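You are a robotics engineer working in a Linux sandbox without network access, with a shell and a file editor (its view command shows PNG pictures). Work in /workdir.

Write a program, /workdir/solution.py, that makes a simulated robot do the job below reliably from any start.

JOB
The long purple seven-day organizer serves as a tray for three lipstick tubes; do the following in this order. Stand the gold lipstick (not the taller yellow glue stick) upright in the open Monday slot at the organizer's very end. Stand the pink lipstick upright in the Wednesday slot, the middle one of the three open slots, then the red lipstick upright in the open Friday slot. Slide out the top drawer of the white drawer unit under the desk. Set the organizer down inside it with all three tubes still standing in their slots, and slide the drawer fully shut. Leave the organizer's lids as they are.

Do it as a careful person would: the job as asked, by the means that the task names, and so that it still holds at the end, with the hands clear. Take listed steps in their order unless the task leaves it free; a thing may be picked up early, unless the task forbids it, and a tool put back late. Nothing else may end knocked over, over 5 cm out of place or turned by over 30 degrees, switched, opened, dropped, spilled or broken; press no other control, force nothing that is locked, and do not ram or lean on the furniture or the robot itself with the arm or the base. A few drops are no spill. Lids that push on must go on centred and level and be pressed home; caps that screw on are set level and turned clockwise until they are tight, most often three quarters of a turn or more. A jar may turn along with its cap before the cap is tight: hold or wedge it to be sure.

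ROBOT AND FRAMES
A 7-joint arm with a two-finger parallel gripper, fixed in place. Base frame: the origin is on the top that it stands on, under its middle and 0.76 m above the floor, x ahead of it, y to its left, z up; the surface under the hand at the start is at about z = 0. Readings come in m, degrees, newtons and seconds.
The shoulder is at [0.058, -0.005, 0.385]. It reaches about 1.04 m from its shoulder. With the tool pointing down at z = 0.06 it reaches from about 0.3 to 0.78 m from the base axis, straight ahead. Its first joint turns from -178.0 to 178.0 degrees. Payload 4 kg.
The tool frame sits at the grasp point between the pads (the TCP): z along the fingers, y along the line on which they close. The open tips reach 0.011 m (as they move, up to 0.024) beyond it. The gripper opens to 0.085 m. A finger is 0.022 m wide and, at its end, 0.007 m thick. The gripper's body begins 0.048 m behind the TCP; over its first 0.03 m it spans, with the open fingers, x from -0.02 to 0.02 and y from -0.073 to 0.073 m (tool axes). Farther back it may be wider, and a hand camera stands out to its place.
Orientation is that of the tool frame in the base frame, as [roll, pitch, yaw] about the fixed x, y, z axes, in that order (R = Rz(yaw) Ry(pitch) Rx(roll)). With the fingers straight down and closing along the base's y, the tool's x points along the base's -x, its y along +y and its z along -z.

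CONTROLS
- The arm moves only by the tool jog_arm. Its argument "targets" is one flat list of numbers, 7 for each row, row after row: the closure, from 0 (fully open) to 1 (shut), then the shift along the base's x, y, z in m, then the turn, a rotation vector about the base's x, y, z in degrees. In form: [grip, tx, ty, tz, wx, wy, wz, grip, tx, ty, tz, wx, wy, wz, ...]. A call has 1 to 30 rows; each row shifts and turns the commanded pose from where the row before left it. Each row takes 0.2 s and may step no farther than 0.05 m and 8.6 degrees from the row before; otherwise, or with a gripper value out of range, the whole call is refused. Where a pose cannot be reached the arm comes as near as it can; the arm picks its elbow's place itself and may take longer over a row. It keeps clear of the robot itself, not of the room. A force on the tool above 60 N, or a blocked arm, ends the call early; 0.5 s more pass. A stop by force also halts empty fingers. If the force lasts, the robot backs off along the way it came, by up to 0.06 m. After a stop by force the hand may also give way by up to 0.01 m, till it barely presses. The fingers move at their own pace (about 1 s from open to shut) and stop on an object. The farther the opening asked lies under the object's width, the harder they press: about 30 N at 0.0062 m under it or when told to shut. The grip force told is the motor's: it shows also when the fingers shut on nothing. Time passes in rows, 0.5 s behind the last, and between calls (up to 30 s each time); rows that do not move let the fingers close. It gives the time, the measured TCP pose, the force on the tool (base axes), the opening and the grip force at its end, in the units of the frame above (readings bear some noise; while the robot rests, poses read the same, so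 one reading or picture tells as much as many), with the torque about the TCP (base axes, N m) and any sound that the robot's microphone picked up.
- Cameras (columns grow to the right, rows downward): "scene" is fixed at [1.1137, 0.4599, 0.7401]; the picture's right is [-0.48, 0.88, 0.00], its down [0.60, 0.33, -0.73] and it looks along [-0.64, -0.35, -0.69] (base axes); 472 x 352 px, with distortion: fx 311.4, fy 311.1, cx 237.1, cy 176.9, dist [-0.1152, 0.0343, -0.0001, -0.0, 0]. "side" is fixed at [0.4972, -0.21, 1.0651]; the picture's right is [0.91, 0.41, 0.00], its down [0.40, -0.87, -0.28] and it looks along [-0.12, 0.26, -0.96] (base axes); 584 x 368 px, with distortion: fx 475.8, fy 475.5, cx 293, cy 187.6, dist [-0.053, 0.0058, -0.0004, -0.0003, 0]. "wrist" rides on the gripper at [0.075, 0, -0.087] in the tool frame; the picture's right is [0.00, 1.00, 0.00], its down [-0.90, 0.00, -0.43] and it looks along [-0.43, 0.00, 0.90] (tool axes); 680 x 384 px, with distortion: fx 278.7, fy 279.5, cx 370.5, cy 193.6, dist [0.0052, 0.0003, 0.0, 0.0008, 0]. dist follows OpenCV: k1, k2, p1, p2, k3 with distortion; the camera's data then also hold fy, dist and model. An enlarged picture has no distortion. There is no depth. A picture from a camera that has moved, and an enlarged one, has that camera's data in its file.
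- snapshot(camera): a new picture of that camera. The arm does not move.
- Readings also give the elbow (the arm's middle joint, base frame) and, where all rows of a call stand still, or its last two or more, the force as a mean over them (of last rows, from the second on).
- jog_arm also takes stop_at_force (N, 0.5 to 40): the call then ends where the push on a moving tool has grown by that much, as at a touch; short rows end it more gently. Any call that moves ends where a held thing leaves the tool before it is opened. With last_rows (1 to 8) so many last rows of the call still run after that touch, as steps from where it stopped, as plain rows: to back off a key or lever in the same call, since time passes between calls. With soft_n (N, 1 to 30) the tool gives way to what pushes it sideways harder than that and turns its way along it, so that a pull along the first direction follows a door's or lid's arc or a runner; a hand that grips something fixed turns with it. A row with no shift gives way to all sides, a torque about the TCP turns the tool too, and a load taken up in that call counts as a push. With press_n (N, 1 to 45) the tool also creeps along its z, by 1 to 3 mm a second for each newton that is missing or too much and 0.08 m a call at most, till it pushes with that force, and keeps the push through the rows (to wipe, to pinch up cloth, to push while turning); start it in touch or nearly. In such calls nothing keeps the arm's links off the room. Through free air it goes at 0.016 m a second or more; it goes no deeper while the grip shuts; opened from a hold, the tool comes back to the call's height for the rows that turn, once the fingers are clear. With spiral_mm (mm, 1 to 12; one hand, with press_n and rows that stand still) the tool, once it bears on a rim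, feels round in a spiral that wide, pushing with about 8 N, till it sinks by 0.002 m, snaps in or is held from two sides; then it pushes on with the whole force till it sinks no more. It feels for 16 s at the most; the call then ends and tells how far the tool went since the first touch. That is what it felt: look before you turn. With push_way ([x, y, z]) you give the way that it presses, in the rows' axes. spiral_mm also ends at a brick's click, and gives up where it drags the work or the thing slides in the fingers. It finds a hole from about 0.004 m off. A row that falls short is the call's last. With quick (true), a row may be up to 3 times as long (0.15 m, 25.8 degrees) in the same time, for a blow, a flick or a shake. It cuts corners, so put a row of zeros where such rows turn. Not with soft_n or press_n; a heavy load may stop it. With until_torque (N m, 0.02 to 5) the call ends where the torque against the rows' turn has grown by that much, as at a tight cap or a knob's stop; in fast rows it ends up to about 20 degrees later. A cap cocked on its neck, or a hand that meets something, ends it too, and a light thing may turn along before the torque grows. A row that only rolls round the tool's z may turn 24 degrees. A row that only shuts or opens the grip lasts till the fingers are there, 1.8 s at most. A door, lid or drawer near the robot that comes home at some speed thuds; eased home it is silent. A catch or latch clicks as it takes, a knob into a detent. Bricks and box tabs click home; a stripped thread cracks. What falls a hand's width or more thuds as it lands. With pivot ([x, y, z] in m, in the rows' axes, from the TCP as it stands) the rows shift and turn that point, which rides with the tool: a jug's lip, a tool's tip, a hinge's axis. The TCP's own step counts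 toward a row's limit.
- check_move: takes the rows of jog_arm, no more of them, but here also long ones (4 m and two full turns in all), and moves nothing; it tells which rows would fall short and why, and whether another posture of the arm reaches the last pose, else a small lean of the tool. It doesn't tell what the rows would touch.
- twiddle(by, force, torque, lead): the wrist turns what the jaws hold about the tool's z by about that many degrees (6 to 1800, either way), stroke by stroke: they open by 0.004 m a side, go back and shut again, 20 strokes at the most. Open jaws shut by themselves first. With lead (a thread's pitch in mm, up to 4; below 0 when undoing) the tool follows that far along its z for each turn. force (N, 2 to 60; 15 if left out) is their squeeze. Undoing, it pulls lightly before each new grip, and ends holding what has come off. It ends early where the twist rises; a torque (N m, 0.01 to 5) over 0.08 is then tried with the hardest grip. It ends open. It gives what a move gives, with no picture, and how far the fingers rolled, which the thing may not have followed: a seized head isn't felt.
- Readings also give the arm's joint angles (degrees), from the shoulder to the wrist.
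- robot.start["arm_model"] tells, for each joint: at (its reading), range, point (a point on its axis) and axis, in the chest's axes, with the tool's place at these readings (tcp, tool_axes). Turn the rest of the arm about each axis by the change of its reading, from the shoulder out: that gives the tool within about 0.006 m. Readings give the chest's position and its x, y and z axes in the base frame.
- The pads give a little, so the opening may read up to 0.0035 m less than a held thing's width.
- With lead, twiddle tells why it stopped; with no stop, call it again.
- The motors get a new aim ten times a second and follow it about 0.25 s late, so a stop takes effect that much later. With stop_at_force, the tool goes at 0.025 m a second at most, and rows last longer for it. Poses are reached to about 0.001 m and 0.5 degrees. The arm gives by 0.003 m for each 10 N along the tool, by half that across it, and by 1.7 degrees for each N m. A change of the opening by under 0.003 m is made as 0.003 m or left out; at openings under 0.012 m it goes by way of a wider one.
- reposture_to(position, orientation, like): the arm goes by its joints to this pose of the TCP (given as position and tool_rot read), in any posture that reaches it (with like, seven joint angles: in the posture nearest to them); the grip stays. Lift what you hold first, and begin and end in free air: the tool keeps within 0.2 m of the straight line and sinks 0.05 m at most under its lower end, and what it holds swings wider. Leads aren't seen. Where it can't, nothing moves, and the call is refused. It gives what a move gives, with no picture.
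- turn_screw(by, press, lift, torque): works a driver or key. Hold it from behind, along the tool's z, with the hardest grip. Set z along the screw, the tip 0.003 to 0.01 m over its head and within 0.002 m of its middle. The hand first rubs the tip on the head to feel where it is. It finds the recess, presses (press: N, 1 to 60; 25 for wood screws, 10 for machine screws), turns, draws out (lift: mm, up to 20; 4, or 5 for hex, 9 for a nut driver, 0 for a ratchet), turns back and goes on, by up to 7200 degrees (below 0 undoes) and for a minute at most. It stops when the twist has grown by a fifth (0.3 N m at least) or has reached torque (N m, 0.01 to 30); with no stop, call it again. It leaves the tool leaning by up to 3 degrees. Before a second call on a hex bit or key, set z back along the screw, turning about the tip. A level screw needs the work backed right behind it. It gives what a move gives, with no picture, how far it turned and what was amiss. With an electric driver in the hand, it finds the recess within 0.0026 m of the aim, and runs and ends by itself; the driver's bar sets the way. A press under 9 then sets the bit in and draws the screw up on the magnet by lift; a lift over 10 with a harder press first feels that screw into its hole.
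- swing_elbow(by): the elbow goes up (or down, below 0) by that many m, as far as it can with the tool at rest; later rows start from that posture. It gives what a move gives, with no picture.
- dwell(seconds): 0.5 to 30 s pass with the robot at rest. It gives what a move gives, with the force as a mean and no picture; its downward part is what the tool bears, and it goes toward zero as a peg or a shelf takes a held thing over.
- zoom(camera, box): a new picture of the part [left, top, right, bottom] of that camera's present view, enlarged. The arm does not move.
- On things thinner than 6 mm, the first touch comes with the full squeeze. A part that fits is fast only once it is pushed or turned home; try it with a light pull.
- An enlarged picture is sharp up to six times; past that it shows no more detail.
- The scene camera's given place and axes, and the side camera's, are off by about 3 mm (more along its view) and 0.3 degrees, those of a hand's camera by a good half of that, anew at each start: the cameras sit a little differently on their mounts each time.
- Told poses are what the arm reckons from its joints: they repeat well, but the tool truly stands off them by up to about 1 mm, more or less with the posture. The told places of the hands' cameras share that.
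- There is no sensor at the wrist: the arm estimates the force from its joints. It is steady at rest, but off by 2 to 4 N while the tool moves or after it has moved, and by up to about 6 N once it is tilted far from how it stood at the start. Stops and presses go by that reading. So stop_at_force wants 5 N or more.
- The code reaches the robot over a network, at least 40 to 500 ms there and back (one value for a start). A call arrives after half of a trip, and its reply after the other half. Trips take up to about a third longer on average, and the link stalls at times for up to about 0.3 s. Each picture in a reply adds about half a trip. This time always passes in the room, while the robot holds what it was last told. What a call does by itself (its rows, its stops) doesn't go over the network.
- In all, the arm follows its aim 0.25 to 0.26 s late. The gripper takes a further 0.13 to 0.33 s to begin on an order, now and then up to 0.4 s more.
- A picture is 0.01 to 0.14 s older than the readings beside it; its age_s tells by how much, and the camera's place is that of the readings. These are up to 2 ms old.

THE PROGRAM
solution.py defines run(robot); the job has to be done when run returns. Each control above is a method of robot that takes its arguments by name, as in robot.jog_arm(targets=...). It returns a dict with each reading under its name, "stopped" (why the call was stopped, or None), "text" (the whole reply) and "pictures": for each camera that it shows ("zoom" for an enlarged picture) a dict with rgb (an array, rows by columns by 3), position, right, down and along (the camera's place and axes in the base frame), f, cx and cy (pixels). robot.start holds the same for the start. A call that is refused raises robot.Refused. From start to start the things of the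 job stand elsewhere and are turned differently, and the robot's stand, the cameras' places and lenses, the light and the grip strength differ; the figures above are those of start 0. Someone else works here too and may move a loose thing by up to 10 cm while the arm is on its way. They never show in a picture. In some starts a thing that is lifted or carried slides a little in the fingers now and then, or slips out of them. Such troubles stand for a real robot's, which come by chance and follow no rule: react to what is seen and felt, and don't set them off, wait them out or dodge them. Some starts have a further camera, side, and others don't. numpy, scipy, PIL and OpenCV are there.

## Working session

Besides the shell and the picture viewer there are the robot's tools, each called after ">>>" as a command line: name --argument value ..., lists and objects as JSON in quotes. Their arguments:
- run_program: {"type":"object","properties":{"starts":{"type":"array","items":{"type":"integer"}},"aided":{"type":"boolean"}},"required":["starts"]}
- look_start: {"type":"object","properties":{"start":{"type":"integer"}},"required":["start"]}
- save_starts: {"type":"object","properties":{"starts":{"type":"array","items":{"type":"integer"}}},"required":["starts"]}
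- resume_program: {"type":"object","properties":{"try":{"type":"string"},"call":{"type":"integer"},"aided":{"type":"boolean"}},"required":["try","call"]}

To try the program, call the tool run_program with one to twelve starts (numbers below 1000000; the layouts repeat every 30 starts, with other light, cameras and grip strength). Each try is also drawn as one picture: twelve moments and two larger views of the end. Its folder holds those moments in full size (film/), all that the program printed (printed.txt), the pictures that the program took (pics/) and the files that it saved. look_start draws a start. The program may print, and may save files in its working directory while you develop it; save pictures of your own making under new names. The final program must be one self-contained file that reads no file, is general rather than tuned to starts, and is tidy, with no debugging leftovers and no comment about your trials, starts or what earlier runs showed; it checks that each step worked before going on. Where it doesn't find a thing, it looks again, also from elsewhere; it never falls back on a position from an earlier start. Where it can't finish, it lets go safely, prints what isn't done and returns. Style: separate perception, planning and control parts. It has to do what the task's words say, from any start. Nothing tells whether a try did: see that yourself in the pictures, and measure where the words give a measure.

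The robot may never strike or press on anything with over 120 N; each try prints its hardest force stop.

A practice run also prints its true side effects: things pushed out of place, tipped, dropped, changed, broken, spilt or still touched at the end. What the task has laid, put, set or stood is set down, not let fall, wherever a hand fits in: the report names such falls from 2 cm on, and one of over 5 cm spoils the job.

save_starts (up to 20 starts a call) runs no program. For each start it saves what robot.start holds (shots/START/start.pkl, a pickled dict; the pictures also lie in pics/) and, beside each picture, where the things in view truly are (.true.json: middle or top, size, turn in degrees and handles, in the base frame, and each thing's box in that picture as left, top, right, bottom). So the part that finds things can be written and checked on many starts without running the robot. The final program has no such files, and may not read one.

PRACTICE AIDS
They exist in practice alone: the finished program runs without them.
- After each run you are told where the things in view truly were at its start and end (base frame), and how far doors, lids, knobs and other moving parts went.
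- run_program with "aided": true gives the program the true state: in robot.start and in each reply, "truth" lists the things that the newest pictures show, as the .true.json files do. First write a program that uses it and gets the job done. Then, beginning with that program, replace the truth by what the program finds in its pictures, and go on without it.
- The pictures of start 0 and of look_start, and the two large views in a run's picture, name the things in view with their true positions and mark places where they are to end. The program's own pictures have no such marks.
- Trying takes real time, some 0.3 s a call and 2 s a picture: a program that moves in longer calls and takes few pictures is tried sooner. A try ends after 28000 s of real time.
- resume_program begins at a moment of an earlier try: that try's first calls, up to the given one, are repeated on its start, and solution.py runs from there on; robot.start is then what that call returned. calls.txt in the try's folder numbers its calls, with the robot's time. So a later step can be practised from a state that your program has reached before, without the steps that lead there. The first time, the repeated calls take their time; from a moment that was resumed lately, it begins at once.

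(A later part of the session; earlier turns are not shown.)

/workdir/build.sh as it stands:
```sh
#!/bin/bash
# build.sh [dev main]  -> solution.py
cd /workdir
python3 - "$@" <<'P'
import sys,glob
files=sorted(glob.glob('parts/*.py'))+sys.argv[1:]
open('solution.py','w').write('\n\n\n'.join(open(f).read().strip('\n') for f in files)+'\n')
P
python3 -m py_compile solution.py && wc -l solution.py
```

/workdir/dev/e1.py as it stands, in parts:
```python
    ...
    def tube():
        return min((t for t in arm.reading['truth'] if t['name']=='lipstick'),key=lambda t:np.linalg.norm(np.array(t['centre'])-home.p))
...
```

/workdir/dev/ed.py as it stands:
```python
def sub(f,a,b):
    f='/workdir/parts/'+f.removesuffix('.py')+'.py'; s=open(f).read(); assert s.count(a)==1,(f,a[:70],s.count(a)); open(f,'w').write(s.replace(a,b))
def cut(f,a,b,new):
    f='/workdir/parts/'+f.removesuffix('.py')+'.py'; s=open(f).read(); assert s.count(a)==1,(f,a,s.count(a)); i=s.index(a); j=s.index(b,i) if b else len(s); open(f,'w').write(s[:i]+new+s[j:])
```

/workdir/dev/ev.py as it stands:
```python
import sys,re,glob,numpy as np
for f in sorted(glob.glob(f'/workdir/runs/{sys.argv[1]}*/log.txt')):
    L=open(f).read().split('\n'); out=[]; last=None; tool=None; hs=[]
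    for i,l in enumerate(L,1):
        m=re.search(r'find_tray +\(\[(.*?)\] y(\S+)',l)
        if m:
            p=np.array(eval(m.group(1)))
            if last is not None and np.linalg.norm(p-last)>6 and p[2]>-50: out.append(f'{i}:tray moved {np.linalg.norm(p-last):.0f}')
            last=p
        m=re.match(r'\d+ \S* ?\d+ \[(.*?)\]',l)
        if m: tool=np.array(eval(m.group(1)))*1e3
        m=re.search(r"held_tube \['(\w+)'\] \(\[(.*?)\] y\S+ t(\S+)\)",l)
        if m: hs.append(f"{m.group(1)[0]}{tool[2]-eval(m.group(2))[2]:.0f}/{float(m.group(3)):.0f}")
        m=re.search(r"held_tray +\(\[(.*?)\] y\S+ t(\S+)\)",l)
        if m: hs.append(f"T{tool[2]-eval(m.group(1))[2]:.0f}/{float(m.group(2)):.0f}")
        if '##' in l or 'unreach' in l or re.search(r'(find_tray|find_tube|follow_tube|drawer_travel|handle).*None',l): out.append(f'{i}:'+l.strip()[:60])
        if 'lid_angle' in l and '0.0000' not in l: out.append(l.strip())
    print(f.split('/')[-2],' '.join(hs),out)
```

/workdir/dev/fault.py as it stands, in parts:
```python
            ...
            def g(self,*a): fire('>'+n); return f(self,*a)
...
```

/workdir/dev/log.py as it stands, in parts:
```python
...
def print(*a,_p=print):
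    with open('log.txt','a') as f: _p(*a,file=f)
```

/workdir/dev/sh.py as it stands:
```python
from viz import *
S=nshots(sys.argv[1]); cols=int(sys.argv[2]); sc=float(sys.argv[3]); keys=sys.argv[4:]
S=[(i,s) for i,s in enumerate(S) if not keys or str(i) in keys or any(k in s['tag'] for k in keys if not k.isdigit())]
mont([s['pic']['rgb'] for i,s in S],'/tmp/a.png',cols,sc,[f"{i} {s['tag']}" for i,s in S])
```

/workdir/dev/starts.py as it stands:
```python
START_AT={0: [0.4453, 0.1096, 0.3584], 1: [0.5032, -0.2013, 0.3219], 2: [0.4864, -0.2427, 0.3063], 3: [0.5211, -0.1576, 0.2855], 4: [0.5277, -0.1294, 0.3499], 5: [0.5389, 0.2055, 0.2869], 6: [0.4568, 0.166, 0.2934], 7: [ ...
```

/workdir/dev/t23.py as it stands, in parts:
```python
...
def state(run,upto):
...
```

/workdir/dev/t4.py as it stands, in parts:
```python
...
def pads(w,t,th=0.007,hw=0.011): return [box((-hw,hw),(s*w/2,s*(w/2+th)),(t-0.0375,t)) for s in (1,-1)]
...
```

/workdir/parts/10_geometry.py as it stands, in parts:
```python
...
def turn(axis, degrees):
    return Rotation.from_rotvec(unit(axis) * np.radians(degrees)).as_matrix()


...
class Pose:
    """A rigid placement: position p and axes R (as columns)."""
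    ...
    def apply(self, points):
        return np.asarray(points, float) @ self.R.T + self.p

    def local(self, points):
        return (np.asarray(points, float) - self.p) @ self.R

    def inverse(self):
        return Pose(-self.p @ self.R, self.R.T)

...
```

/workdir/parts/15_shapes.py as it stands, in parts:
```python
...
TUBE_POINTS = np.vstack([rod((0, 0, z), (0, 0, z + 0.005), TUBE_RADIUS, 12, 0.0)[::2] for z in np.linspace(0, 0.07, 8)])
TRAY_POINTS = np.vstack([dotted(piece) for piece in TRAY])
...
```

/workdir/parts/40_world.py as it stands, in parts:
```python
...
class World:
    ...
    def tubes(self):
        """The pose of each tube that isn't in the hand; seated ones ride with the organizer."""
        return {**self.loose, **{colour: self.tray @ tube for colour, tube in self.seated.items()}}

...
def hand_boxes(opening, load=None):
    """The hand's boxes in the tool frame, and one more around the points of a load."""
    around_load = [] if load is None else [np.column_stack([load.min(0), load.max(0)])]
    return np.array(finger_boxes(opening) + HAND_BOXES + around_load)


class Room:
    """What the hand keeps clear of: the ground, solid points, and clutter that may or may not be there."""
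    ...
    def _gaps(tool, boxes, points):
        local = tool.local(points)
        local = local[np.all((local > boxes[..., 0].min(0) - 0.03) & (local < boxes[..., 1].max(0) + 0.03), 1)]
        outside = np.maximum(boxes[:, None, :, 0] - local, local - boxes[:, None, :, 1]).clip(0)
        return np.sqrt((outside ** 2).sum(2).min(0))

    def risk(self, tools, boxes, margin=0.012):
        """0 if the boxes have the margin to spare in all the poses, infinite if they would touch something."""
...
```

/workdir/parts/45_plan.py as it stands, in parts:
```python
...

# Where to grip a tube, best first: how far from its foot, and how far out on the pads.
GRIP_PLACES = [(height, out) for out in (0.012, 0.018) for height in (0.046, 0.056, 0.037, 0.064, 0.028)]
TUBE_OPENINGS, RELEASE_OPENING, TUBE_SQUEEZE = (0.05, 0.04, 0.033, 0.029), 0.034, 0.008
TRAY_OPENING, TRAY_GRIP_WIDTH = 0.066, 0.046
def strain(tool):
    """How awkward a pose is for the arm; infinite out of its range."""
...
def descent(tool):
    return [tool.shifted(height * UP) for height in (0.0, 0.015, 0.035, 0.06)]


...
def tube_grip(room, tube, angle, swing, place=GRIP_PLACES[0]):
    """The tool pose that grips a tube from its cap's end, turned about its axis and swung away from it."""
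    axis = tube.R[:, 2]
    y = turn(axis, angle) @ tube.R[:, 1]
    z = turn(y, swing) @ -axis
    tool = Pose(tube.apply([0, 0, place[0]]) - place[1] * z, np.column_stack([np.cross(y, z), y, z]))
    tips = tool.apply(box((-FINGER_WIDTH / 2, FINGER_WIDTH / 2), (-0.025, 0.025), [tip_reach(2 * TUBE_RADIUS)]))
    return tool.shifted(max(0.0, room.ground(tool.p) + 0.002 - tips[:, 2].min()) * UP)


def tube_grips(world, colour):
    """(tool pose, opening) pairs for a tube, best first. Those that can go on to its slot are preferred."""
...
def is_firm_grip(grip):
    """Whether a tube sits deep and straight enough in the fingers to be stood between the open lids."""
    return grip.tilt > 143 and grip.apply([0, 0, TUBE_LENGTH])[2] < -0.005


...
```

```bash
cd /workdir/dev; python3 ev.py 028; grep -n "NEAR\|CLUT" ../runs/028_start26/log.txt | cut -c1-110; grep -n "FAULT" ../runs/028_start18/log.txt; grep -n "find_tube\|##\|unreach" ../runs/028_start18/log.txt | head -40
```

```text
028_start11 g59/0 g58/2 g58/0 p58/0 p59/4 p57/2 r58/0 r18/89 r58/2 r58/2 r58/0 ['13:tray moved 7', "112:## FAULT (('travel<hover_over_slot', 'red', 3), 'drop', 180,", '113:## Trouble: the fingers have lost what they held', '162:## Trouble: the hand did not get to [ 0.432 -0.047  0.152]: ', '163:unreachable ([415.5, -57.8, 54.0] y-55.2 t126.7)', '164:unreachable ([445.5, -57.8, 54.0] y-55.2 t126.7)', '165:unreachable ([415.5, -27.8, 54.0] y-55.2 t126.7)', '166:unreachable ([445.5, -27.8, 54.0] y-55.2 t126.7)', '167:unreachable ([415.5, 2.2, 54.0] y-55.2 t126.7)', '168:unreachable ([418.2, -56.5, 54.0] y-70.2 t126.7)', '169:unreachable ([448.2, -56.5, 54.0] y-70.2 t126.7)', '170:unreachable ([388.2, -26.5, 54.0] y-70.2 t126.7)', '171:unreachable ([418.2, -26.5, 54.0] y-70.2 t126.7)', '172:unreachable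 ([448.2, -26.5, 54.0] y-70.2 t126.7)', "238:## FAULT (('>open_drawer', 'tray', 1), 'stop')", '239:## STOPPED']
028_start16 g58/0 g58/0 g59/0 p58/0 p58/2 p58/0 r59/0 r58/0 r58/0 r58/1 r58/1 ["119:## FAULT (('insert_tube', 'red', 1), 'drop', '180', 22, -0.0", "150:## FAULT (('>open_drawer', 'tray', 1), 'stop')", '151:## STOPPED']
028_start18 g57/1 g58/1 g58/1 p59/0 p60/4 p59/0 g59/1 g59/1 ["83:## FAULT (('insert_tube', 'pink', 1), 'drop', '90', 20, -0.0", '84:## Trouble: the fingers have lost what they held', '146:## Trouble: there is no clear way to the pink tube', '154:## Trouble: there is no clear way to the pink tube', '163:## Trouble: there is no clear way to the pink tube', '172:## Trouble: there is no clear way to the pink tube', '181:## Trouble: there is no clear way to the pink tube', '190:## Trouble: there is no clear way to the pink tube', '199:## Trouble: there is no clear way to the pink tube', '208:## Trouble: there is no clear way to the pink tube', '217:## Trouble: there is no clear way to the pink tube', '226:## Trouble: there is no clear way to the pink tube', '228:## Not done: standing the gold tube in its slot, standing th', "229:## UNUSED [(('>open_drawer', 'tray', 1), 'stop')]"]
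028_start26 g58/2 g59/0 g59/0 p59/0 p59/4 p59/0 r58/0 r59/0 r59/0 T23/1 T23/0 ['264:## The job is done.']
028_start27 g58/1 g56/1 g57/2 p58/0 p59/3 p59/0 r58/0 r58/2 r58/2 ['13:tray moved 6', "119:## FAULT (('insert_tube', 'red', 1), 'drop', '90', 20, -0.00", '120:## Trouble: the fingers have lost what they held', "133:## FAULT (('>open_drawer', 'tray', 1), 'stop')", '134:## STOPPED']
56:71 insert_tube<seat_tube_NEAR0 23 [0.5343, 0.1153, 0.0619] [180, 0, 60] F [-1, 2, 2] w 0.0212 20 [8, 53, -9
60:74 release_tube<insert_tube_NEAR11 4 [0.5344, 0.1151, 0.0578] [180, 0, 60] F [0, 0, 0] w 0.0345 0 [8, 53, -
91:110 insert_tube<seat_tube_NEAR0 23 [0.5876, 0.0843, 0.0621] [-180, 0, 60] F [-1, 0, 2] w 0.0212 20 [3, 56, 
94:112 release_tube<insert_tube_NEAR8 2 [0.5869, 0.0835, 0.0621] [-180, 0, 60] F [0, 1, 0] w 0.0345 0 [3, 56, 
95:114 release_tube<insert_tube_NEAR1 4 [0.5863, 0.0839, 0.0582] [-180, 0, 60] F [0, -1, 0] w 0.0345 0 [3, 56,
96:116 release_tube<insert_tube_NEAR3 7 [0.5872, 0.0839, 0.0937] [180, 0, 60] F [0, 0, 0] w 0.0345 0 [2, 53, -
127:150 insert_tube<seat_tube_NEAR0 23 [0.6402, 0.0531, 0.0618] [180, 0, 60] F [1, 2, 1] w 0.0212 20 [0, 61, -
130:152 release_tube<insert_tube_NEAR7 2 [0.6402, 0.0531, 0.0617] [180, 0, 60] F [1, 2, 1] w 0.0345 0 [0, 61, 
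131:153 release_tube<insert_tube_NEAR0 4 [0.6399, 0.0525, 0.0573] [180, 0, 60] F [1, 0, 1] w 0.0345 0 [0, 61, 
132:155 release_tube<insert_tube_NEAR2 7 [0.6404, 0.0523, 0.0926] [180, 0, 60] F [0, 0, -1] w 0.0345 0 [-1, 58
211:257 take_tray_NEAR0 19 [0.6133, 0.0661, 0.0235] [180, 0, -30] F [0, 1, 0] w 0.066 0 [15, 62, 15, 82, -21, 
212:259 take_tray_NEAR0 2 [0.6133, 0.066, 0.0237] [180, 0, -30] F [0, 2, 1] w 0.046 21 [15, 62, 15, 82, -21, 3
221:274 set_tray_down_NEAR0 2 [0.6154, 0.2665, -0.1826] [180, 0, 0] F [0, 1, 1] w 0.066 0 [30, 92, 10, 50, -16
222:277 set_tray_down_NEAR0 11 [0.6151, 0.2667, -0.0822] [180, 0, 0] F [0, 1, 1] w 0.066 0 [30, 79, 10, 62, -1
251:325 slide_drawer<close_drawer_NEAR0 15 [0.6815, 0.281, -0.1352] [119, -34, 45] F [0, 0, 2] w 0.0299 0 [71,
252:327 slide_drawer<close_drawer_NEAR0 2 [0.6819, 0.2817, -0.1343] [120, -34, 44] F [0, 1, 2] w 0.0108 21 [71
253:330 slide_drawer<close_drawer_NEAR0 14 [0.6816, 0.1748, -0.1343] [120, -35, 46] F [-2, 10, 1] w 0.0108 21 
254:332 slide_drawer<close_drawer_NEAR3 5 [0.6818, 0.1628, -0.1343] [120, -35, 46] F [-1, 11, 1] w 0.0108 21 [
83:## FAULT (('insert_tube', 'pink', 1), 'drop', '90', 20, -0.008, 0.012)
15:    find_tube ['gold'] ([438.7, -54.3, -0.0] y0.0 t0.0) 1.0s
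16:    find_tube ['pink'] ([598.6, -63.2, -0.0] y0.0 t0.0) 2.1s
17:    find_tube ['red'] ([417.4, 36.3, -0.0] y0.0 t0.0) 0.8s
83:## FAULT (('insert_tube', 'pink', 1), 'drop', '90', 20, -0.008, 0.012)
84:## Trouble: the fingers have lost what they held
108:    find_tube ['pink'] ([555.4, 86.9, 8.3] y80.0 t38.6) 1.2s
109:    find_tube ['red'] ([419.0, 38.4, -0.0] y0.0 t0.0) 0.4s
118:    find_tube ['pink'] ([555.8, 88.2, 10.0] y70.1 t37.9) 1.1s
146:## Trouble: there is no clear way to the pink tube
154:## Trouble: there is no clear way to the pink tube
163:## Trouble: there is no clear way to the pink tube
172:## Trouble: there is no clear way to the pink tube
181:## Trouble: there is no clear way to the pink tube
190:## Trouble: there is no clear way to the pink tube
199:## Trouble: there is no clear way to the pink tube
208:## Trouble: there is no clear way to the pink tube
217:## Trouble: there is no clear way to the pink tube
226:## Trouble: there is no clear way to the pink tube
228:## Not done: standing the gold tube in its slot, standing the pink tube in its slot, standing the red tube in its slot, putting the organizer in the drawer, shutting the drawer on it.
229:## UNUSED [(('>open_drawer', 'tray', 1), 'stop')]
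```

```bash
cd /workdir/dev; n=$(grep -n "fell short" ../runs/028_start11/log.txt | tail -1 | cut -d: -f1); sed -n "$((n-14)),$((n+4))p" ../runs/028_start11/log.txt | cut -c1-260
```

```text
    cap_first ['red'] ([636.3, 40.8, 9.9] y70.8 t88.9) 0.0s
208 hover_over_tube<take_tube 2 [0.6395, 0.0796, 0.1347] [-180, 0, -23] F [-1, -3, 1] w 0.0295 0 [9, 53, 3, 75, -3, 52, -29] 
212 hover_over_tube<take_tube 15 [0.6539, 0.0902, 0.1348] [180, 29, 71] F [2, 0, 1] w 0.0295 0 [18, 70, -5, 44, 26, 86, 44] 
214 hover_over_tube<take_tube 4 [0.6527, 0.0889, 0.0884] [180, 29, 71] F [3, 0, 1] w 0.0291 0 [18, 74, -4, 44, 26, 83, 43] 
  PIC 29  TRUE lips[0.546, 0.041, 0.037]y75.0t0 lips[0.607, 0.025, 0.037]y75.0t0 lips[0.648, 0.073, 0.011]y-19.0t90 pill[0.636, 0.016, 0.01]y-15.0t0 k top drawer=0.0 thursday lid=-0.0
    follow_tube ['red'] ([636.7, 41.5, 9.9] y70.8 t88.9) 0.1s
216 take_tube<seat_tube_NEAR11 3 [0.6542, 0.0901, 0.0793] [180, 29, 71] F [0, 0, 1] w 0.0291 0 [18, 75, -4, 43, 26, 83, 42] 
219 take_tube<seat_tube_NEAR9 13 [0.6538, 0.0907, 0.0286] [180, 29, 71] F [1, -1, 1] w 0.0291 0 [19, 80, -4, 41, 26, 80, 42] 
221 take_tube<seat_tube 2 [0.6537, 0.0907, 0.0284] [-180, 29, 71] F [1, -1, 1] w 0.0217 20 [19, 80, -4, 41, 26, 80, 42] 
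223 take_tube<seat_tube_NEAR10 6 [0.6536, 0.0901, 0.0688] [-180, 29, 71] F [1, 1, 1] w 0.0217 20 [18, 76, -4, 43, 26, 82, 42] 
  PIC 30  TRUE lips[0.546, 0.041, 0.037]y75.0t0 lips[0.607, 0.025, 0.037]y75.0t0 lips[0.648, 0.073, 0.051]y-20.0t90 pill[0.636, 0.016, 0.01]y-15.0t0 k top drawer=0.0 thursday lid=-0.0
    held_tube ['red'] ([636.5, 41.0, 50.3] y70.8 t88.9) 0.0s
226 set_tube_aside<seat_tube_NEAR9 6 [0.6535, 0.0906, 0.1528] [-180, 29, 71] F [0, 0, 1] w 0.0217 21 [18, 69, -4, 43, 26, 88, 45] 
234 set_tube_aside<seat_tube 23 [0.4519, -0.0372, 0.1528] [180, -53, -40] F [1, 1, 1] w 0.0217 20 [-10, 79, -61, 144, 112, 118, -176] ['out of reach, approached as far as the arm can: row 21 (row 21: joint ']
## Trouble: the hand did not get to [ 0.432 -0.047  0.152]: it fell short
    unreachable ([415.5, -57.8, 54.0] y-55.2 t126.7)
    unreachable ([445.5, -57.8, 54.0] y-55.2 t126.7)
    unreachable ([415.5, -27.8, 54.0] y-55.2 t126.7)
    unreachable ([445.5, -27.8, 54.0] y-55.2 t126.7)
```

```bash
cd /workdir/dev; cat > t31.py <<'E'
from t23 import *
w=state('028_start18',146); w.seated={}; w.loose['gold']=Pose([.528,-.011,0]); print(w.tray.p,w.tray.yaw,list(w.loose))
c='pink'; t=w.loose[c]; print(t.tilt,w.tray.local(t.p),w.tray.local(t.apply([0,0,.075])),len(tube_grips(w,c)))
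room=w.room(c); R=[]
parts={'tray':w.tray.apply(TRAY_POINTS),**{k:v.apply(TUBE_POINTS) for k,v in w.tubes().items() if k!=c}}
for place in GRIP_PLACES+[(.069,.018),(.069,.012),(.064,.022),(.069,.022)]:
  for angle,swing in itertools.product(range(0,360,15),(0,15,-15,30,-30,45,-45,60,-60,75,-75)):
    tool=tube_grip(room,t,angle,swing,place)
    if abs(tool.R[2,1])>0.4 or tool.tilt<135: continue
    B=hand_boxes(0.029); g={k:min(Room._gaps(x,B,P).min(initial=.03) for x in descent(tool)) for k,P in parts.items()}
    g['shut']=Room._gaps(tool,hand_boxes(.0216),room.solid).min(initial=.03)
    R.append((round(float(min(g.values()))*1e3,1),place,angle,swing,round(180-tool.tilt),round(float(tool.R[2,1]),2),round(float(strain(tool)),1),round(tool.roll)))
R=[r for r in R if np.isfinite(r[6])]
print(len(R)); [print('  ',r) for r in sorted(R,key=lambda r:-r[0])[:30]]
E
python3 t31.py; python3 sh.py 028_start18 3 0.8 inspect_tube
```

```text
[ 0.5882  0.0837 -0.0014] -13.000000000000002 ['red', 'pink', 'gold']
37.89264971721296 [-0.0325 -0.0029  0.0114] [-0.0293  0.043   0.0706] 0
770
   (5.2, (0.069, 0.022), 0, -75, 37, -0.02, 0.7, -119)
   (5.2, (0.069, 0.022), 180, 75, 37, 0.02, 0.0, 61)
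   (4.9, (0.069, 0.022), 0, -60, 22, -0.02, 0.7, -120)
   (4.9, (0.069, 0.022), 180, 60, 22, 0.02, 0.0, 60)
   (4.2, (0.069, 0.022), 0, -45, 7, -0.02, 0.8, -121)
   (4.2, (0.069, 0.022), 180, 45, 7, 0.02, 0.0, 59)
   (4.1, (0.069, 0.022), 15, -75, 38, 0.14, 0.6, -114)
   (4.1, (0.069, 0.022), 195, 75, 38, -0.14, 0.1, 66)
   (3.9, (0.064, 0.022), 180, 75, 37, 0.02, 0.0, 61)
   (3.6, (0.069, 0.022), 15, -60, 24, 0.14, 0.6, -112)
   (3.6, (0.069, 0.022), 195, 60, 24, -0.14, 0.1, 68)
   (3.5, (0.064, 0.022), 0, -75, 37, -0.02, 0.7, -119)
   (2.9, (0.069, 0.022), 0, -30, 8, -0.02, 0.8, -122)
   (2.9, (0.069, 0.022), 180, 30, 8, 0.02, 0.0, 58)
   (2.8, (0.064, 0.022), 15, -75, 38, 0.14, 0.6, -114)
   (2.8, (0.064, 0.022), 195, 75, 38, -0.14, 0.1, 66)
   (2.7, (0.069, 0.022), 15, -45, 11, 0.14, 0.5, -110)
   (2.7, (0.069, 0.022), 195, 45, 11, -0.14, 0.1, 70)
   (2.4, (0.064, 0.022), 0, -60, 22, -0.02, 0.7, -120)
   (2.4, (0.064, 0.022), 180, 60, 22, 0.02, 0.0, 60)
   (1.4, (0.069, 0.022), 15, -30, 11, 0.14, 0.5, -109)
   (1.4, (0.069, 0.022), 195, 30, 11, -0.14, 0.1, 71)
   (1.2, (0.069, 0.018), 0, -75, 37, -0.02, 0.7, -120)
   (1.2, (0.069, 0.018), 180, 75, 37, 0.02, 0.0, 60)
   (1.1, (0.064, 0.022), 15, -60, 24, 0.14, 0.5, -112)
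   (1.1, (0.064, 0.022), 195, 60, 24, -0.14, 0.1, 68)
   (0.9, (0.069, 0.018), 0, -60, 22, -0.02, 0.7, -120)
   (0.9, (0.069, 0.018), 180, 60, 22, 0.02, 0.0, 60)
   (0.9, (0.069, 0.022), 165, 45, 13, 0.18, 0.0, 48)
   (0.9, (0.069, 0.022), 165, 60, 26, 0.18, 0.0, 51)
```

View /tmp/a.png

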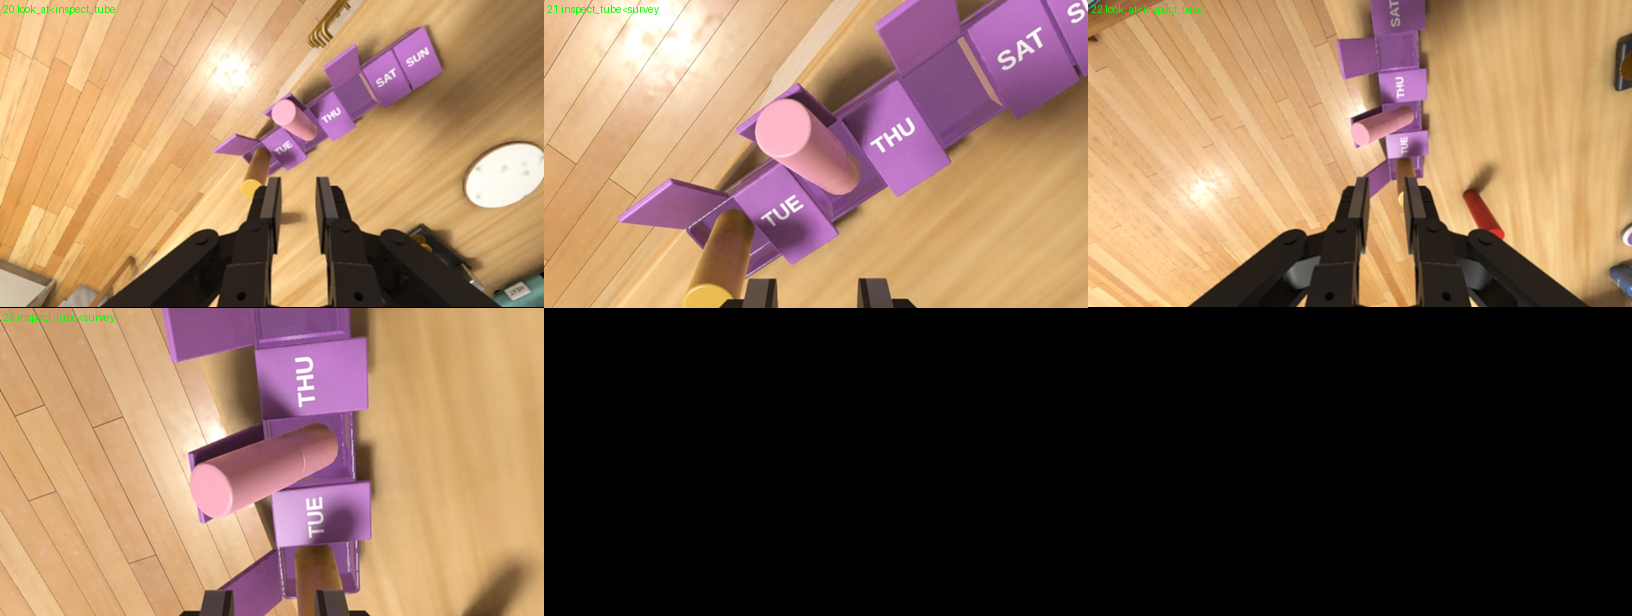

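```bash
cd /workdir/dev; cat > e7.py <<'E'
from ed import *
sub('45_plan','''# Where to grip a tube, best first: how far from its foot, and how far out on the pads.
GRIP_PLACES = [(height, out) for out in (0.012, 0.018) for height in (0.046, 0.056, 0.037, 0.064, 0.028)]
''','''# Where to grip a tube, best first: how far from its foot, and where on the pads (across and along them).
GRIP_PLACES = [(height, across, out) for across, out in ((0, 0.012), (0, 0.018), (0.007, 0.014), (-0.007, 0.014))
               for height in (0.046, 0.056, 0.037, 0.064, 0.028)]
''')
sub('45_plan','''    axis = tube.R[:, 2]
    y = turn(axis, angle) @ tube.R[:, 1]
    z = turn(y, swing) @ -axis
    tool = Pose(tube.apply([0, 0, place[0]]) - place[1] * z, np.column_stack([np.cross(y, z), y, z]))
''','''    axis, (height, across, out) = tube.R[:, 2], place
    y = turn(axis, angle) @ tube.R[:, 1]
    z = turn(y, swing) @ -axis
    axes = np.column_stack([np.cross(y, z), y, z])
    tool = Pose(tube.apply([0, 0, height]) - axes @ [across, 0, out], axes)
''')
E
python3 e7.py; sed -i 's/GRIP_PLACES+\[.*\]:/GRIP_PLACES:/' t31.py; cat >> t31.py <<'E'
t0=time.time(); G=tube_grips(w,c); print(time.time()-t0)
for tool,op in G[:6]:
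    g=tool.inverse()@t; print(op,180-tool.tilt,tool.roll,180-g.tilt,g.apply([0,0,.075]),is_firm_grip(g),room.risk(descent(tool),hand_boxes(op)))
E
python3 t31.py
```

```text
[ 0.5882  0.0837 -0.0014] -13.000000000000002 ['red', 'pink', 'gold']
37.89264971721296 [-0.0325 -0.0029  0.0114] [-0.0293  0.043   0.0706] 8
1100
   (3.6, (0.046, 0.007, 0.014), 180, 0, 38, 0.02, 0.0, 58)
   (3.6, (0.056, 0.007, 0.014), 180, 0, 38, 0.02, 0.0, 58)
   (3.6, (0.064, 0.007, 0.014), 180, 0, 38, 0.02, 0.0, 57)
   (3.6, (0.046, -0.007, 0.014), 0, 0, 38, -0.02, 0.8, -122)
   (3.6, (0.056, -0.007, 0.014), 0, 0, 38, -0.02, 0.8, -122)
   (3.6, (0.064, -0.007, 0.014), 0, 0, 38, -0.02, 0.8, -123)
   (3.5, (0.037, 0.007, 0.014), 180, 15, 23, 0.02, 0.0, 60)
   (3.5, (0.037, -0.007, 0.014), 0, -15, 23, -0.02, 0.7, -120)
   (3.0, (0.046, 0.007, 0.014), 180, 15, 23, 0.02, 0.0, 59)
   (3.0, (0.046, -0.007, 0.014), 0, -15, 23, -0.02, 0.7, -121)
   (2.8, (0.046, 0.007, 0.014), 195, 0, 38, -0.14, 0.1, 77)
   (2.8, (0.056, 0.007, 0.014), 195, 0, 38, -0.14, 0.1, 77)
   (2.8, (0.064, 0.007, 0.014), 195, 0, 38, -0.14, 0.1, 76)
   (2.8, (0.046, -0.007, 0.014), 15, 0, 38, 0.14, 0.4, -103)
   (2.8, (0.056, -0.007, 0.014), 15, 0, 38, 0.14, 0.4, -103)
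   (2.8, (0.064, -0.007, 0.014), 15, 0, 38, 0.14, 0.4, -104)
   (2.4, (0.056, 0.007, 0.014), 180, 15, 23, 0.02, 0.0, 59)
   (2.4, (0.056, -0.007, 0.014), 0, -15, 23, -0.02, 0.8, -121)
   (2.2, (0.064, 0.007, 0.014), 180, 15, 23, 0.02, 0.0, 58)
   (2.2, (0.064, -0.007, 0.014), 0, -15, 23, -0.02, 0.8, -122)
   (2.1, (0.037, 0.007, 0.014), 195, 15, 23, -0.14, 0.1, 75)
   (2.1, (0.037, -0.007, 0.014), 15, -15, 23, 0.14, 0.4, -105)
   (1.7, (0.046, 0.007, 0.014), 195, 15, 23, -0.14, 0.1, 75)
   (1.7, (0.056, 0.007, 0.014), 195, 15, 23, -0.14, 0.1, 74)
   (1.7, (0.046, -0.007, 0.014), 15, -15, 23, 0.14, 0.4, -105)
   (1.7, (0.056, -0.007, 0.014), 15, -15, 23, 0.14, 0.4, -106)
   (0.9, (0.037, 0.007, 0.014), 180, 30, 8, 0.02, 0.0, 60)
   (0.9, (0.037, 0.007, 0.014), 180, 45, 7, 0.02, 0.0, 61)
   (0.9, (0.037, -0.007, 0.014), 0, -30, 8, -0.02, 0.7, -120)
   (0.9, (0.037, -0.007, 0.014), 0, -45, 7, -0.02, 0.7, -119)
0.8261535167694092
0.05 22.910847278271603 59.14506821538782 14.999999999999972 [ 0.0145  0.     -0.014 ] True 0.19706605272482391
0.04 22.910847278271603 59.14506821538782 14.999999999999972 [ 0.0145  0.     -0.014 ] True 1.9169246104595428
0.05 23.462404722031124 74.90564296325886 15.0 [ 0.0145  0.     -0.014 ] True 1.5804266007372636
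0.04 23.462404722031124 74.90564296325886 15.0 [ 0.0145  0.     -0.014 ] True 2.2655370468850844
0.033 22.910847278271603 59.14506821538782 14.999999999999972 [ 0.0145  0.     -0.014 ] True 3.279220220378858
0.029 22.910847278271603 59.14506821538782 14.999999999999972 [ 0.0145  0.     -0.014 ] True 3.345203997806055
```

```bash
cd /workdir/dev; cat > f1.py <<'E'
def STOP(c): return (('>take_tube',c,1) if c!='tray' else ('>open_drawer',c,1),'stop')
FAULTS={
 18:[(('insert_tube','pink',1),'drop','90',20,-0.008,0.012),STOP('tray')],
 29:[(('insert_tube','red',1),'drop','90',26,-0.008,0.016),STOP('tray')],
 16:[(('insert_tube','red',1),'drop','-90',28,-0.004,0.016),STOP('tray')],
 27:[(('insert_tube','gold',1),'drop','90',26,-0.008,0.016),STOP('red')],
}
E
cd ..; ./build.sh dev/starts.py dev/f1.py dev/wrap.py dev/fault.py
```

```text
1882 solution.py
```

>>> run_program --starts '[18,29,16,27]' --aided true

```text
start 18: the program ran to its end; ended at 227 s after 159 calls; force stops 0; side effects: none; picture: runs/029_start18/film.png
truly, at the start (base frame, m): lipstick middle [0.44, -0.05, 0.033], turned 0.0 degrees; pill organizer Monday cell top [0.498, 0.108, 0.004], turned -13.0 degrees; lipstick middle [0.6, -0.06, 0.033], turned 0.0 degrees; pill organizer Wednesday cell top [0.558, 0.093, 0.004], turned -13.0 degrees; lipstick middle [0.42, 0.04, 0.033], turned 0.0 degrees; pill organizer Friday cell top [0.618, 0.079, 0.004], turned -13.0 degrees; desk top drawer middle [0.715, -0.13, -0.171], slid to 0.0 (shut 0.0, open 0.447); pill organizer middle [0.588, 0.086, 0.01], turned -13.0 degrees; badge press lever middle [0.38, -0.207, 0.117], turned to -0.0 degrees (shut 0.0, open 21.0); seal embosser lever middle [0.53, -0.168, 0.046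], turned to -0.0 degrees (shut 0.0, open 7.0); badge press middle [0.38, -0.25, 0.07], turned 180.0 degrees; seal embosser middle [0.53, -0.19, 0.02], turned 180.0 degrees; heat press start button middle [0.575, -0.338, 0.017], slid to -0.0 (shut 0.0, open 0.002); lipstick cap middle [0.44, -0.05, 0.052], turned 0.0 degrees; silver ring middle [0.42, -0.365, 0.004], turned -180.0 degrees; jewelry cleaner start button middle [0.325, -0.406, 0.042], slid to -0.0 (shut 0.0, open 0.002)
truly, at the end (base frame, m): lipstick middle [0.501, 0.109, 0.037], turned 74.0 degrees; pill organizer Monday cell top [0.498, 0.108, 0.004], turned -13.0 degrees; lipstick middle [0.559, 0.095, 0.037], turned 88.0 degrees; pill organizer Wednesday cell top [0.558, 0.093, 0.004], turned -13.0 degrees; lipstick middle [0.619, 0.08, 0.037], turned 75.0 degrees; pill organizer Friday cell top [0.618, 0.079, 0.004], turned -13.0 degrees; desk top drawer middle [0.715, -0.13, -0.171], slid to 0.0 (shut 0.0, open 0.447); pill organizer middle [0.588, 0.086, 0.01], turned -13.0 degrees; lipstick cap middle [0.619, 0.08, 0.056], turned 75.0 degrees; lipstick cap middle [0.559, 0.095, 0.056], turned 88.0 degrees; pill organizer friday lid middle [0.626, 0.112, 0.039], turned to 125.0 degrees (shut 0.0, open 125.0); pill organizer wednesday lid middle [0.566, 0.126, 0.039], turned to 125.0 degrees (shut 0.0, open 125.0); pill organizer thursday lid middle [0.587, 0.083, 0.022], turned to -0.0 degrees (shut 0.0, open 125.0); lipstick cap middle [0.501, 0.109, 0.056], turned 74.0 degrees; pill organizer saturday lid middle [0.648, 0.069, 0.022], turned to -0.0 degrees (shut 0.0, open 125.0); pill organizer tuesday lid middle [0.527, 0.097, 0.022], turned to -0.0 degrees (shut 0.0, open 125.0)
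truly, parts that move: desk top drawer slides from 0 (shut) to 447 (open) mm: 0 at the start, 0 to 0 on the way, 0 at the end; badge press lever turns from 0 (shut) to 21 (open) degrees: -0 at the start, -0 to -0 on the way, -0 at the end; seal embosser lever turns from 0 (shut) to 7 (open) degrees: -0 at the start, -0 to -0 on the way, -0 at the end; heat press start button slides from 0 (shut) to 2 (open) mm: -0 at the start, -0 to -0 on the way, -0 at the end; jewelry cleaner start button slides from 0 (shut) to 2 (open) mm: -0 at the start, -0 to -0 on the way, -0 at the end; jewelry cleaner lid turns from 0 (shut) to 105 (open) degrees: -0 at the start, -0 to -0 on the way, -0 at the end; pill organizer monday lid turns from 0 (shut) to 125 (open) degrees: 125 at the start, 125 to 125 on the way, 125 at the end; pill organizer wednesday lid turns from 0 (shut) to 125 (open) degrees: 125 at the start, 125 to 125 on the way, 125 at the end
FAULT (('insert_tube', 'pink', 1), 'drop', '90', 20, -0.008, 0.012)
Trouble: the fingers have lost what they held
FAULT (('>open_drawer', 'tray', 1), 'stop')
STOPPED

start 29: the program ran to its end; ended at 164 s after 108 calls; force stops 0; side effects: none; picture: runs/029_start29/film.png
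truly, at the start (base frame, m): lipstick middle [0.44, -0.05, 0.033], turned 0.0 degrees; pill organizer Monday cell top [0.574, -0.007, 0.004], turned 14.0 degrees; lipstick middle [0.6, -0.06, 0.033], turned 0.0 degrees; pill organizer Wednesday cell top [0.634, 0.008, 0.004], turned 14.0 degrees; lipstick middle [0.42, 0.04, 0.033], turned 0.0 degrees; pill organizer Friday cell top [0.694, 0.024, 0.004], turned 14.0 degrees; desk top drawer middle [0.715, -0.13, -0.171], slid to 0.0 (shut 0.0, open 0.447); pill organizer middle [0.664, 0.016, 0.01], turned 14.0 degrees; lipstick cap middle [0.42, 0.04, 0.052], turned 0.0 degrees; pill organizer monday lid middle [0.565, 0.026, 0.039], turned to 125.0 degrees (shut 0.0, open 125.0); pill organizer wednesday lid middle [0.626, 0.041, 0.039], turned to 125.0 degrees (shut 0.0, open 125.0); pill organizer friday lid middle [0.686, 0.057, 0.039], turned to 125.0 degrees (shut 0.0, open 125.0); lipstick cap middle [0.44, -0.05, 0.052], turned 0.0 degrees
truly, at the end (base frame, m): lipstick middle [0.575, -0.007, 0.037], turned -75.0 degrees; pill organizer Monday cell top [0.574, -0.007, 0.004], turned 14.0 degrees; lipstick middle [0.634, 0.009, 0.037], turned -45.0 degrees; pill organizer Wednesday cell top [0.634, 0.008, 0.004], turned 14.0 degrees; lipstick middle [0.696, 0.026, 0.037], turned -85.0 degrees; pill organizer Friday cell top [0.694, 0.024, 0.004], turned 14.0 degrees; desk top drawer middle [0.715, -0.13, -0.171], slid to 0.0 (shut 0.0, open 0.447); pill organizer middle [0.664, 0.016, 0.01], turned 14.0 degrees; lipstick cap middle [0.634, 0.009, 0.056], turned -45.0 degrees; lipstick cap middle [0.696, 0.026, 0.056], turned -85.0 degrees; pill organizer wednesday lid middle [0.626, 0.041, 0.039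], turned to 125.0 degrees (shut 0.0, open 125.0); pill organizer friday lid middle [0.686, 0.057, 0.039], turned to 125.0 degrees (shut 0.0, open 125.0); pill organizer thursday lid middle [0.665, 0.013, 0.022], turned to -0.0 degrees (shut 0.0, open 125.0); lipstick cap middle [0.575, -0.007, 0.056], turned -75.0 degrees; pill organizer tuesday lid middle [0.605, -0.002, 0.022], turned to -0.0 degrees (shut 0.0, open 125.0); pill organizer saturday lid middle [0.725, 0.029, 0.022], turned to -0.0 degrees (shut 0.0, open 125.0)
truly, parts that move: desk top drawer slides from 0 (shut) to 447 (open) mm: 0 at the start, 0 to 0 on the way, 0 at the end; pill organizer monday lid turns from 0 (shut) to 125 (open) degrees: 125 at the start, 125 to 125 on the way, 125 at the end; pill organizer wednesday lid turns from 0 (shut) to 125 (open) degrees: 125 at the start, 125 to 125 on the way, 125 at the end; pill organizer friday lid turns from 0 (shut) to 125 (open) degrees: 125 at the start, 125 to 125 on the way, 125 at the end; pill organizer tuesday lid turns from 0 (shut) to 125 (open) degrees: -0 at the start, -0 to -0 on the way, -0 at the end; pill organizer thursday lid turns from 0 (shut) to 125 (open) degrees: -0 at the start, -0 to -0 on the way, -0 at the end; pill organizer saturday lid turns from 0 (shut) to 125 (open) degrees: -0 at the start, -0 to -0 on the way, -0 at the end; seal embosser lever turns from 0 (shut) to 7 (open) degrees: -0 at the start, -0 to -0 on the way, -0 at the end
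FAULT (('insert_tube', 'red', 1), 'drop', '90', 26, -0.008, 0.016)
Trouble: the fingers have lost what they held
FAULT (('>open_drawer', 'tray', 1), 'stop')
STOPPED

start 16: the program ran to its end; ended at 257 s after 182 calls; force stops 0; side effects: none; picture: runs/029_start16/film.png
truly, at the start (base frame, m): lipstick middle [0.39, -0.05, 0.033], turned 0.0 degrees; pill organizer Monday cell top [0.575, 0.099, 0.004], turned -148.0 degrees; lipstick middle [0.55, -0.06, 0.033], turned 0.0 degrees; pill organizer Wednesday cell top [0.522, 0.066, 0.004], turned -148.0 degrees; lipstick middle [0.37, 0.04, 0.033], turned 0.0 degrees; pill organizer Friday cell top [0.47, 0.034, 0.004], turned -148.0 degrees; desk top drawer middle [0.665, -0.13, -0.171], slid to 0.0 (shut 0.0, open 0.447); pill organizer middle [0.496, 0.05, 0.01], turned -148.0 degrees; pill organizer tuesday lid middle [0.547, 0.085, 0.022], turned to -0.0 degrees (shut 0.0, open 125.0); lipstick cap middle [0.37, 0.04, 0.052], turned 0.0 degrees; pill organizer thursday lid middle [0.494, 0.053, 0.022], turned to -0.0 degrees (shut 0.0, open 125.0); pill organizer monday lid middle [0.593, 0.07, 0.039], turned to 125.0 degrees (shut 0.0, open 125.0); pill organizer wednesday lid middle [0.54, 0.037, 0.039], turned to 125.0 degrees (shut 0.0, open 125.0); pill organizer saturday lid middle [0.442, 0.02, 0.022], turned to -0.0 degrees (shut 0.0, open 125.0); pill organizer friday lid middle [0.487, 0.005, 0.039], turned to 125.0 degrees (shut 0.0, open 125.0); pill organizer sunday lid middle [0.415, 0.004, 0.022], turned to -0.0 degrees (shut 0.0, open 125.0)
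truly, at the end (base frame, m): lipstick middle [0.577, 0.098, 0.037], turned -60.0 degrees; pill organizer Monday cell top [0.575, 0.099, 0.004], turned -148.0 degrees; lipstick middle [0.523, 0.066, 0.037], turned -60.0 degrees; pill organizer Wednesday cell top [0.522, 0.066, 0.004], turned -148.0 degrees; lipstick middle [0.471, 0.033, 0.037], turned -138.0 degrees; pill organizer Friday cell top [0.47, 0.034, 0.004], turned -148.0 degrees; desk top drawer middle [0.665, -0.13, -0.171], slid to 0.0 (shut 0.0, open 0.447); pill organizer middle [0.496, 0.05, 0.01], turned -148.0 degrees; lipstick cap middle [0.471, 0.033, 0.056], turned -138.0 degrees; lipstick cap middle [0.523, 0.066, 0.056], turned -60.0 degrees; pill organizer wednesday lid middle [0.54, 0.037, 0.039], turned to 125.0 degrees (shut 0.0, open 125.0); pill organizer friday lid middle [0.487, 0.005, 0.039], turned to 125.0 degrees (shut 0.0, open 125.0); pill organizer thursday lid middle [0.495, 0.053, 0.022], turned to -0.0 degrees (shut 0.0, open 125.0); lipstick cap middle [0.577, 0.098, 0.056], turned -60.0 degrees; pill organizer tuesday lid middle [0.547, 0.085, 0.022], turned to -0.0 degrees (shut 0.0, open 125.0); pill organizer saturday lid middle [0.442, 0.02, 0.022], turned to -0.0 degrees (shut 0.0, open 125.0)
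truly, parts that move: desk top drawer slides from 0 (shut) to 447 (open) mm: 0 at the start, 0 to 0 on the way, 0 at the end; pill organizer tuesday lid turns from 0 (shut) to 125 (open) degrees: -0 at the start, -0 to -0 on the way, -0 at the end; pill organizer thursday lid turns from 0 (shut) to 125 (open) degrees: -0 at the start, -0 to -0 on the way, -0 at the end; pill organizer monday lid turns from 0 (shut) to 125 (open) degrees: 125 at the start, 125 to 125 on the way, 125 at the end; pill organizer wednesday lid turns from 0 (shut) to 125 (open) degrees: 125 at the start, 125 to 125 on the way, 125 at the end; pill organizer saturday lid turns from 0 (shut) to 125 (open) degrees: -0 at the start, -0 to -0 on the way, -0 at the end; pill organizer friday lid turns from 0 (shut) to 125 (open) degrees: 125 at the start, 125 to 125 on the way, 125 at the end; pill organizer sunday lid turns from 0 (shut) to 125 (open) degrees: -0 at the start, -0 to -0 on the way, -0 at the end
FAULT (('insert_tube', 'red', 1), 'drop', '-90', 28, -0.004, 0.016)
Trouble: the fingers have lost what they held
FAULT (('>open_drawer', 'tray', 1), 'stop')
STOPPED

start 27: the program ran to its end; ended at 204 s after 130 calls; force stops 0; side effects: none; picture: runs/029_start27/film.png
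truly, at the start (base frame, m): lipstick middle [0.44, -0.05, 0.033], turned 0.0 degrees; pill organizer Monday cell top [0.637, 0.047, 0.004], turned 156.0 degrees; lipstick middle [0.6, -0.06, 0.033], turned 0.0 degrees; pill organizer Wednesday cell top [0.58, 0.072, 0.004], turned 156.0 degrees; lipstick middle [0.42, 0.04, 0.033], turned 0.0 degrees; pill organizer Friday cell top [0.524, 0.098, 0.004], turned 156.0 degrees; desk top drawer middle [0.715, -0.13, -0.171], slid to 0.0 (shut 0.0, open 0.447); pill organizer middle [0.552, 0.085, 0.01], turned 156.0 degrees; badge press lever middle [0.38, -0.207, 0.117], turned to -0.0 degrees (shut 0.0, open 21.0); seal embosser lever middle [0.53, -0.168, 0.046], turned to -0.0 degrees (shut 0.0, open 7.0); badge press middle [0.38, -0.25, 0.07], turned 180.0 degrees; seal embosser middle [0.53, -0.19, 0.02], turned 180.0 degrees; jewelry cleaner lid middle [0.359, -0.48, 0.094], turned to -0.0 degrees (shut 0.0, open 105.0); heat press start button middle [0.575, -0.338, 0.017], slid to -0.0 (shut 0.0, open 0.002); lipstick cap middle [0.44, -0.05, 0.052], turned 0.0 degrees; silver ring middle [0.42, -0.365, 0.004], turned -180.0 degrees
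truly, at the end (base frame, m): lipstick middle [0.636, 0.047, 0.037], turned -150.0 degrees; pill organizer Monday cell top [0.637, 0.046, 0.004], turned 156.0 degrees; lipstick middle [0.581, 0.07, 0.037], turned 60.0 degrees; pill organizer Wednesday cell top [0.58, 0.072, 0.004], turned 156.0 degrees; lipstick middle [0.42, 0.04, 0.033], turned 0.0 degrees; pill organizer Friday cell top [0.524, 0.097, 0.004], turned 156.0 degrees; desk top drawer middle [0.715, -0.13, -0.171], slid to 0.0 (shut 0.0, open 0.447); pill organizer middle [0.552, 0.084, 0.01], turned 156.0 degrees; lipstick cap middle [0.581, 0.07, 0.056], turned 60.0 degrees; pill organizer friday lid middle [0.51, 0.066, 0.039], turned to 125.0 degrees (shut 0.0, open 125.0); pill organizer wednesday lid middle [0.566, 0.041, 0.039], turned to 125.0 degrees (shut 0.0, open 125.0); pill organizer thursday lid middle [0.553, 0.087, 0.022], turned to -0.0 degrees (shut 0.0, open 125.0); lipstick cap middle [0.636, 0.047, 0.056], turned -150.0 degrees; pill organizer saturday lid middle [0.497, 0.113, 0.022], turned to -0.0 degrees (shut 0.0, open 125.0); pill organizer tuesday lid middle [0.61, 0.062, 0.022], turned to -0.0 degrees (shut 0.0, open 125.0); pill organizer monday lid middle [0.623, 0.015, 0.039], turned to 125.0 degrees (shut 0.0, open 125.0)
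truly, parts that move: desk top drawer slides from 0 (shut) to 447 (open) mm: 0 at the start, 0 to 0 on the way, 0 at the end; badge press lever turns from 0 (shut) to 21 (open) degrees: -0 at the start, -0 to -0 on the way, -0 at the end; seal embosser lever turns from 0 (shut) to 7 (open) degrees: -0 at the start, -0 to -0 on the way, -0 at the end; jewelry cleaner lid turns from 0 (shut) to 105 (open) degrees: -0 at the start, -0 to -0 on the way, -0 at the end; heat press start button slides from 0 (shut) to 2 (open) mm: -0 at the start, -0 to -0 on the way, -0 at the end; jewelry cleaner start button slides from 0 (shut) to 2 (open) mm: -0 at the start, -0 to -0 on the way, -0 at the end; pill organizer friday lid turns from 0 (shut) to 125 (open) degrees: 125 at the start, 125 to 125 on the way, 125 at the end; pill organizer sunday lid turns from 0 (shut) to 125 (open) degrees: -0 at the start, -0 to -0 on the way, -0 at the end
FAULT (('insert_tube', 'gold', 1), 'drop', '90', 26, -0.008, 0.016)
Trouble: the fingers have lost what they held
FAULT (('>take_tube', 'red', 1), 'stop')
STOPPED
```

```bash
cd /workdir; ./build.sh dev/wrap.py
```

```text
1810 solution.py
```

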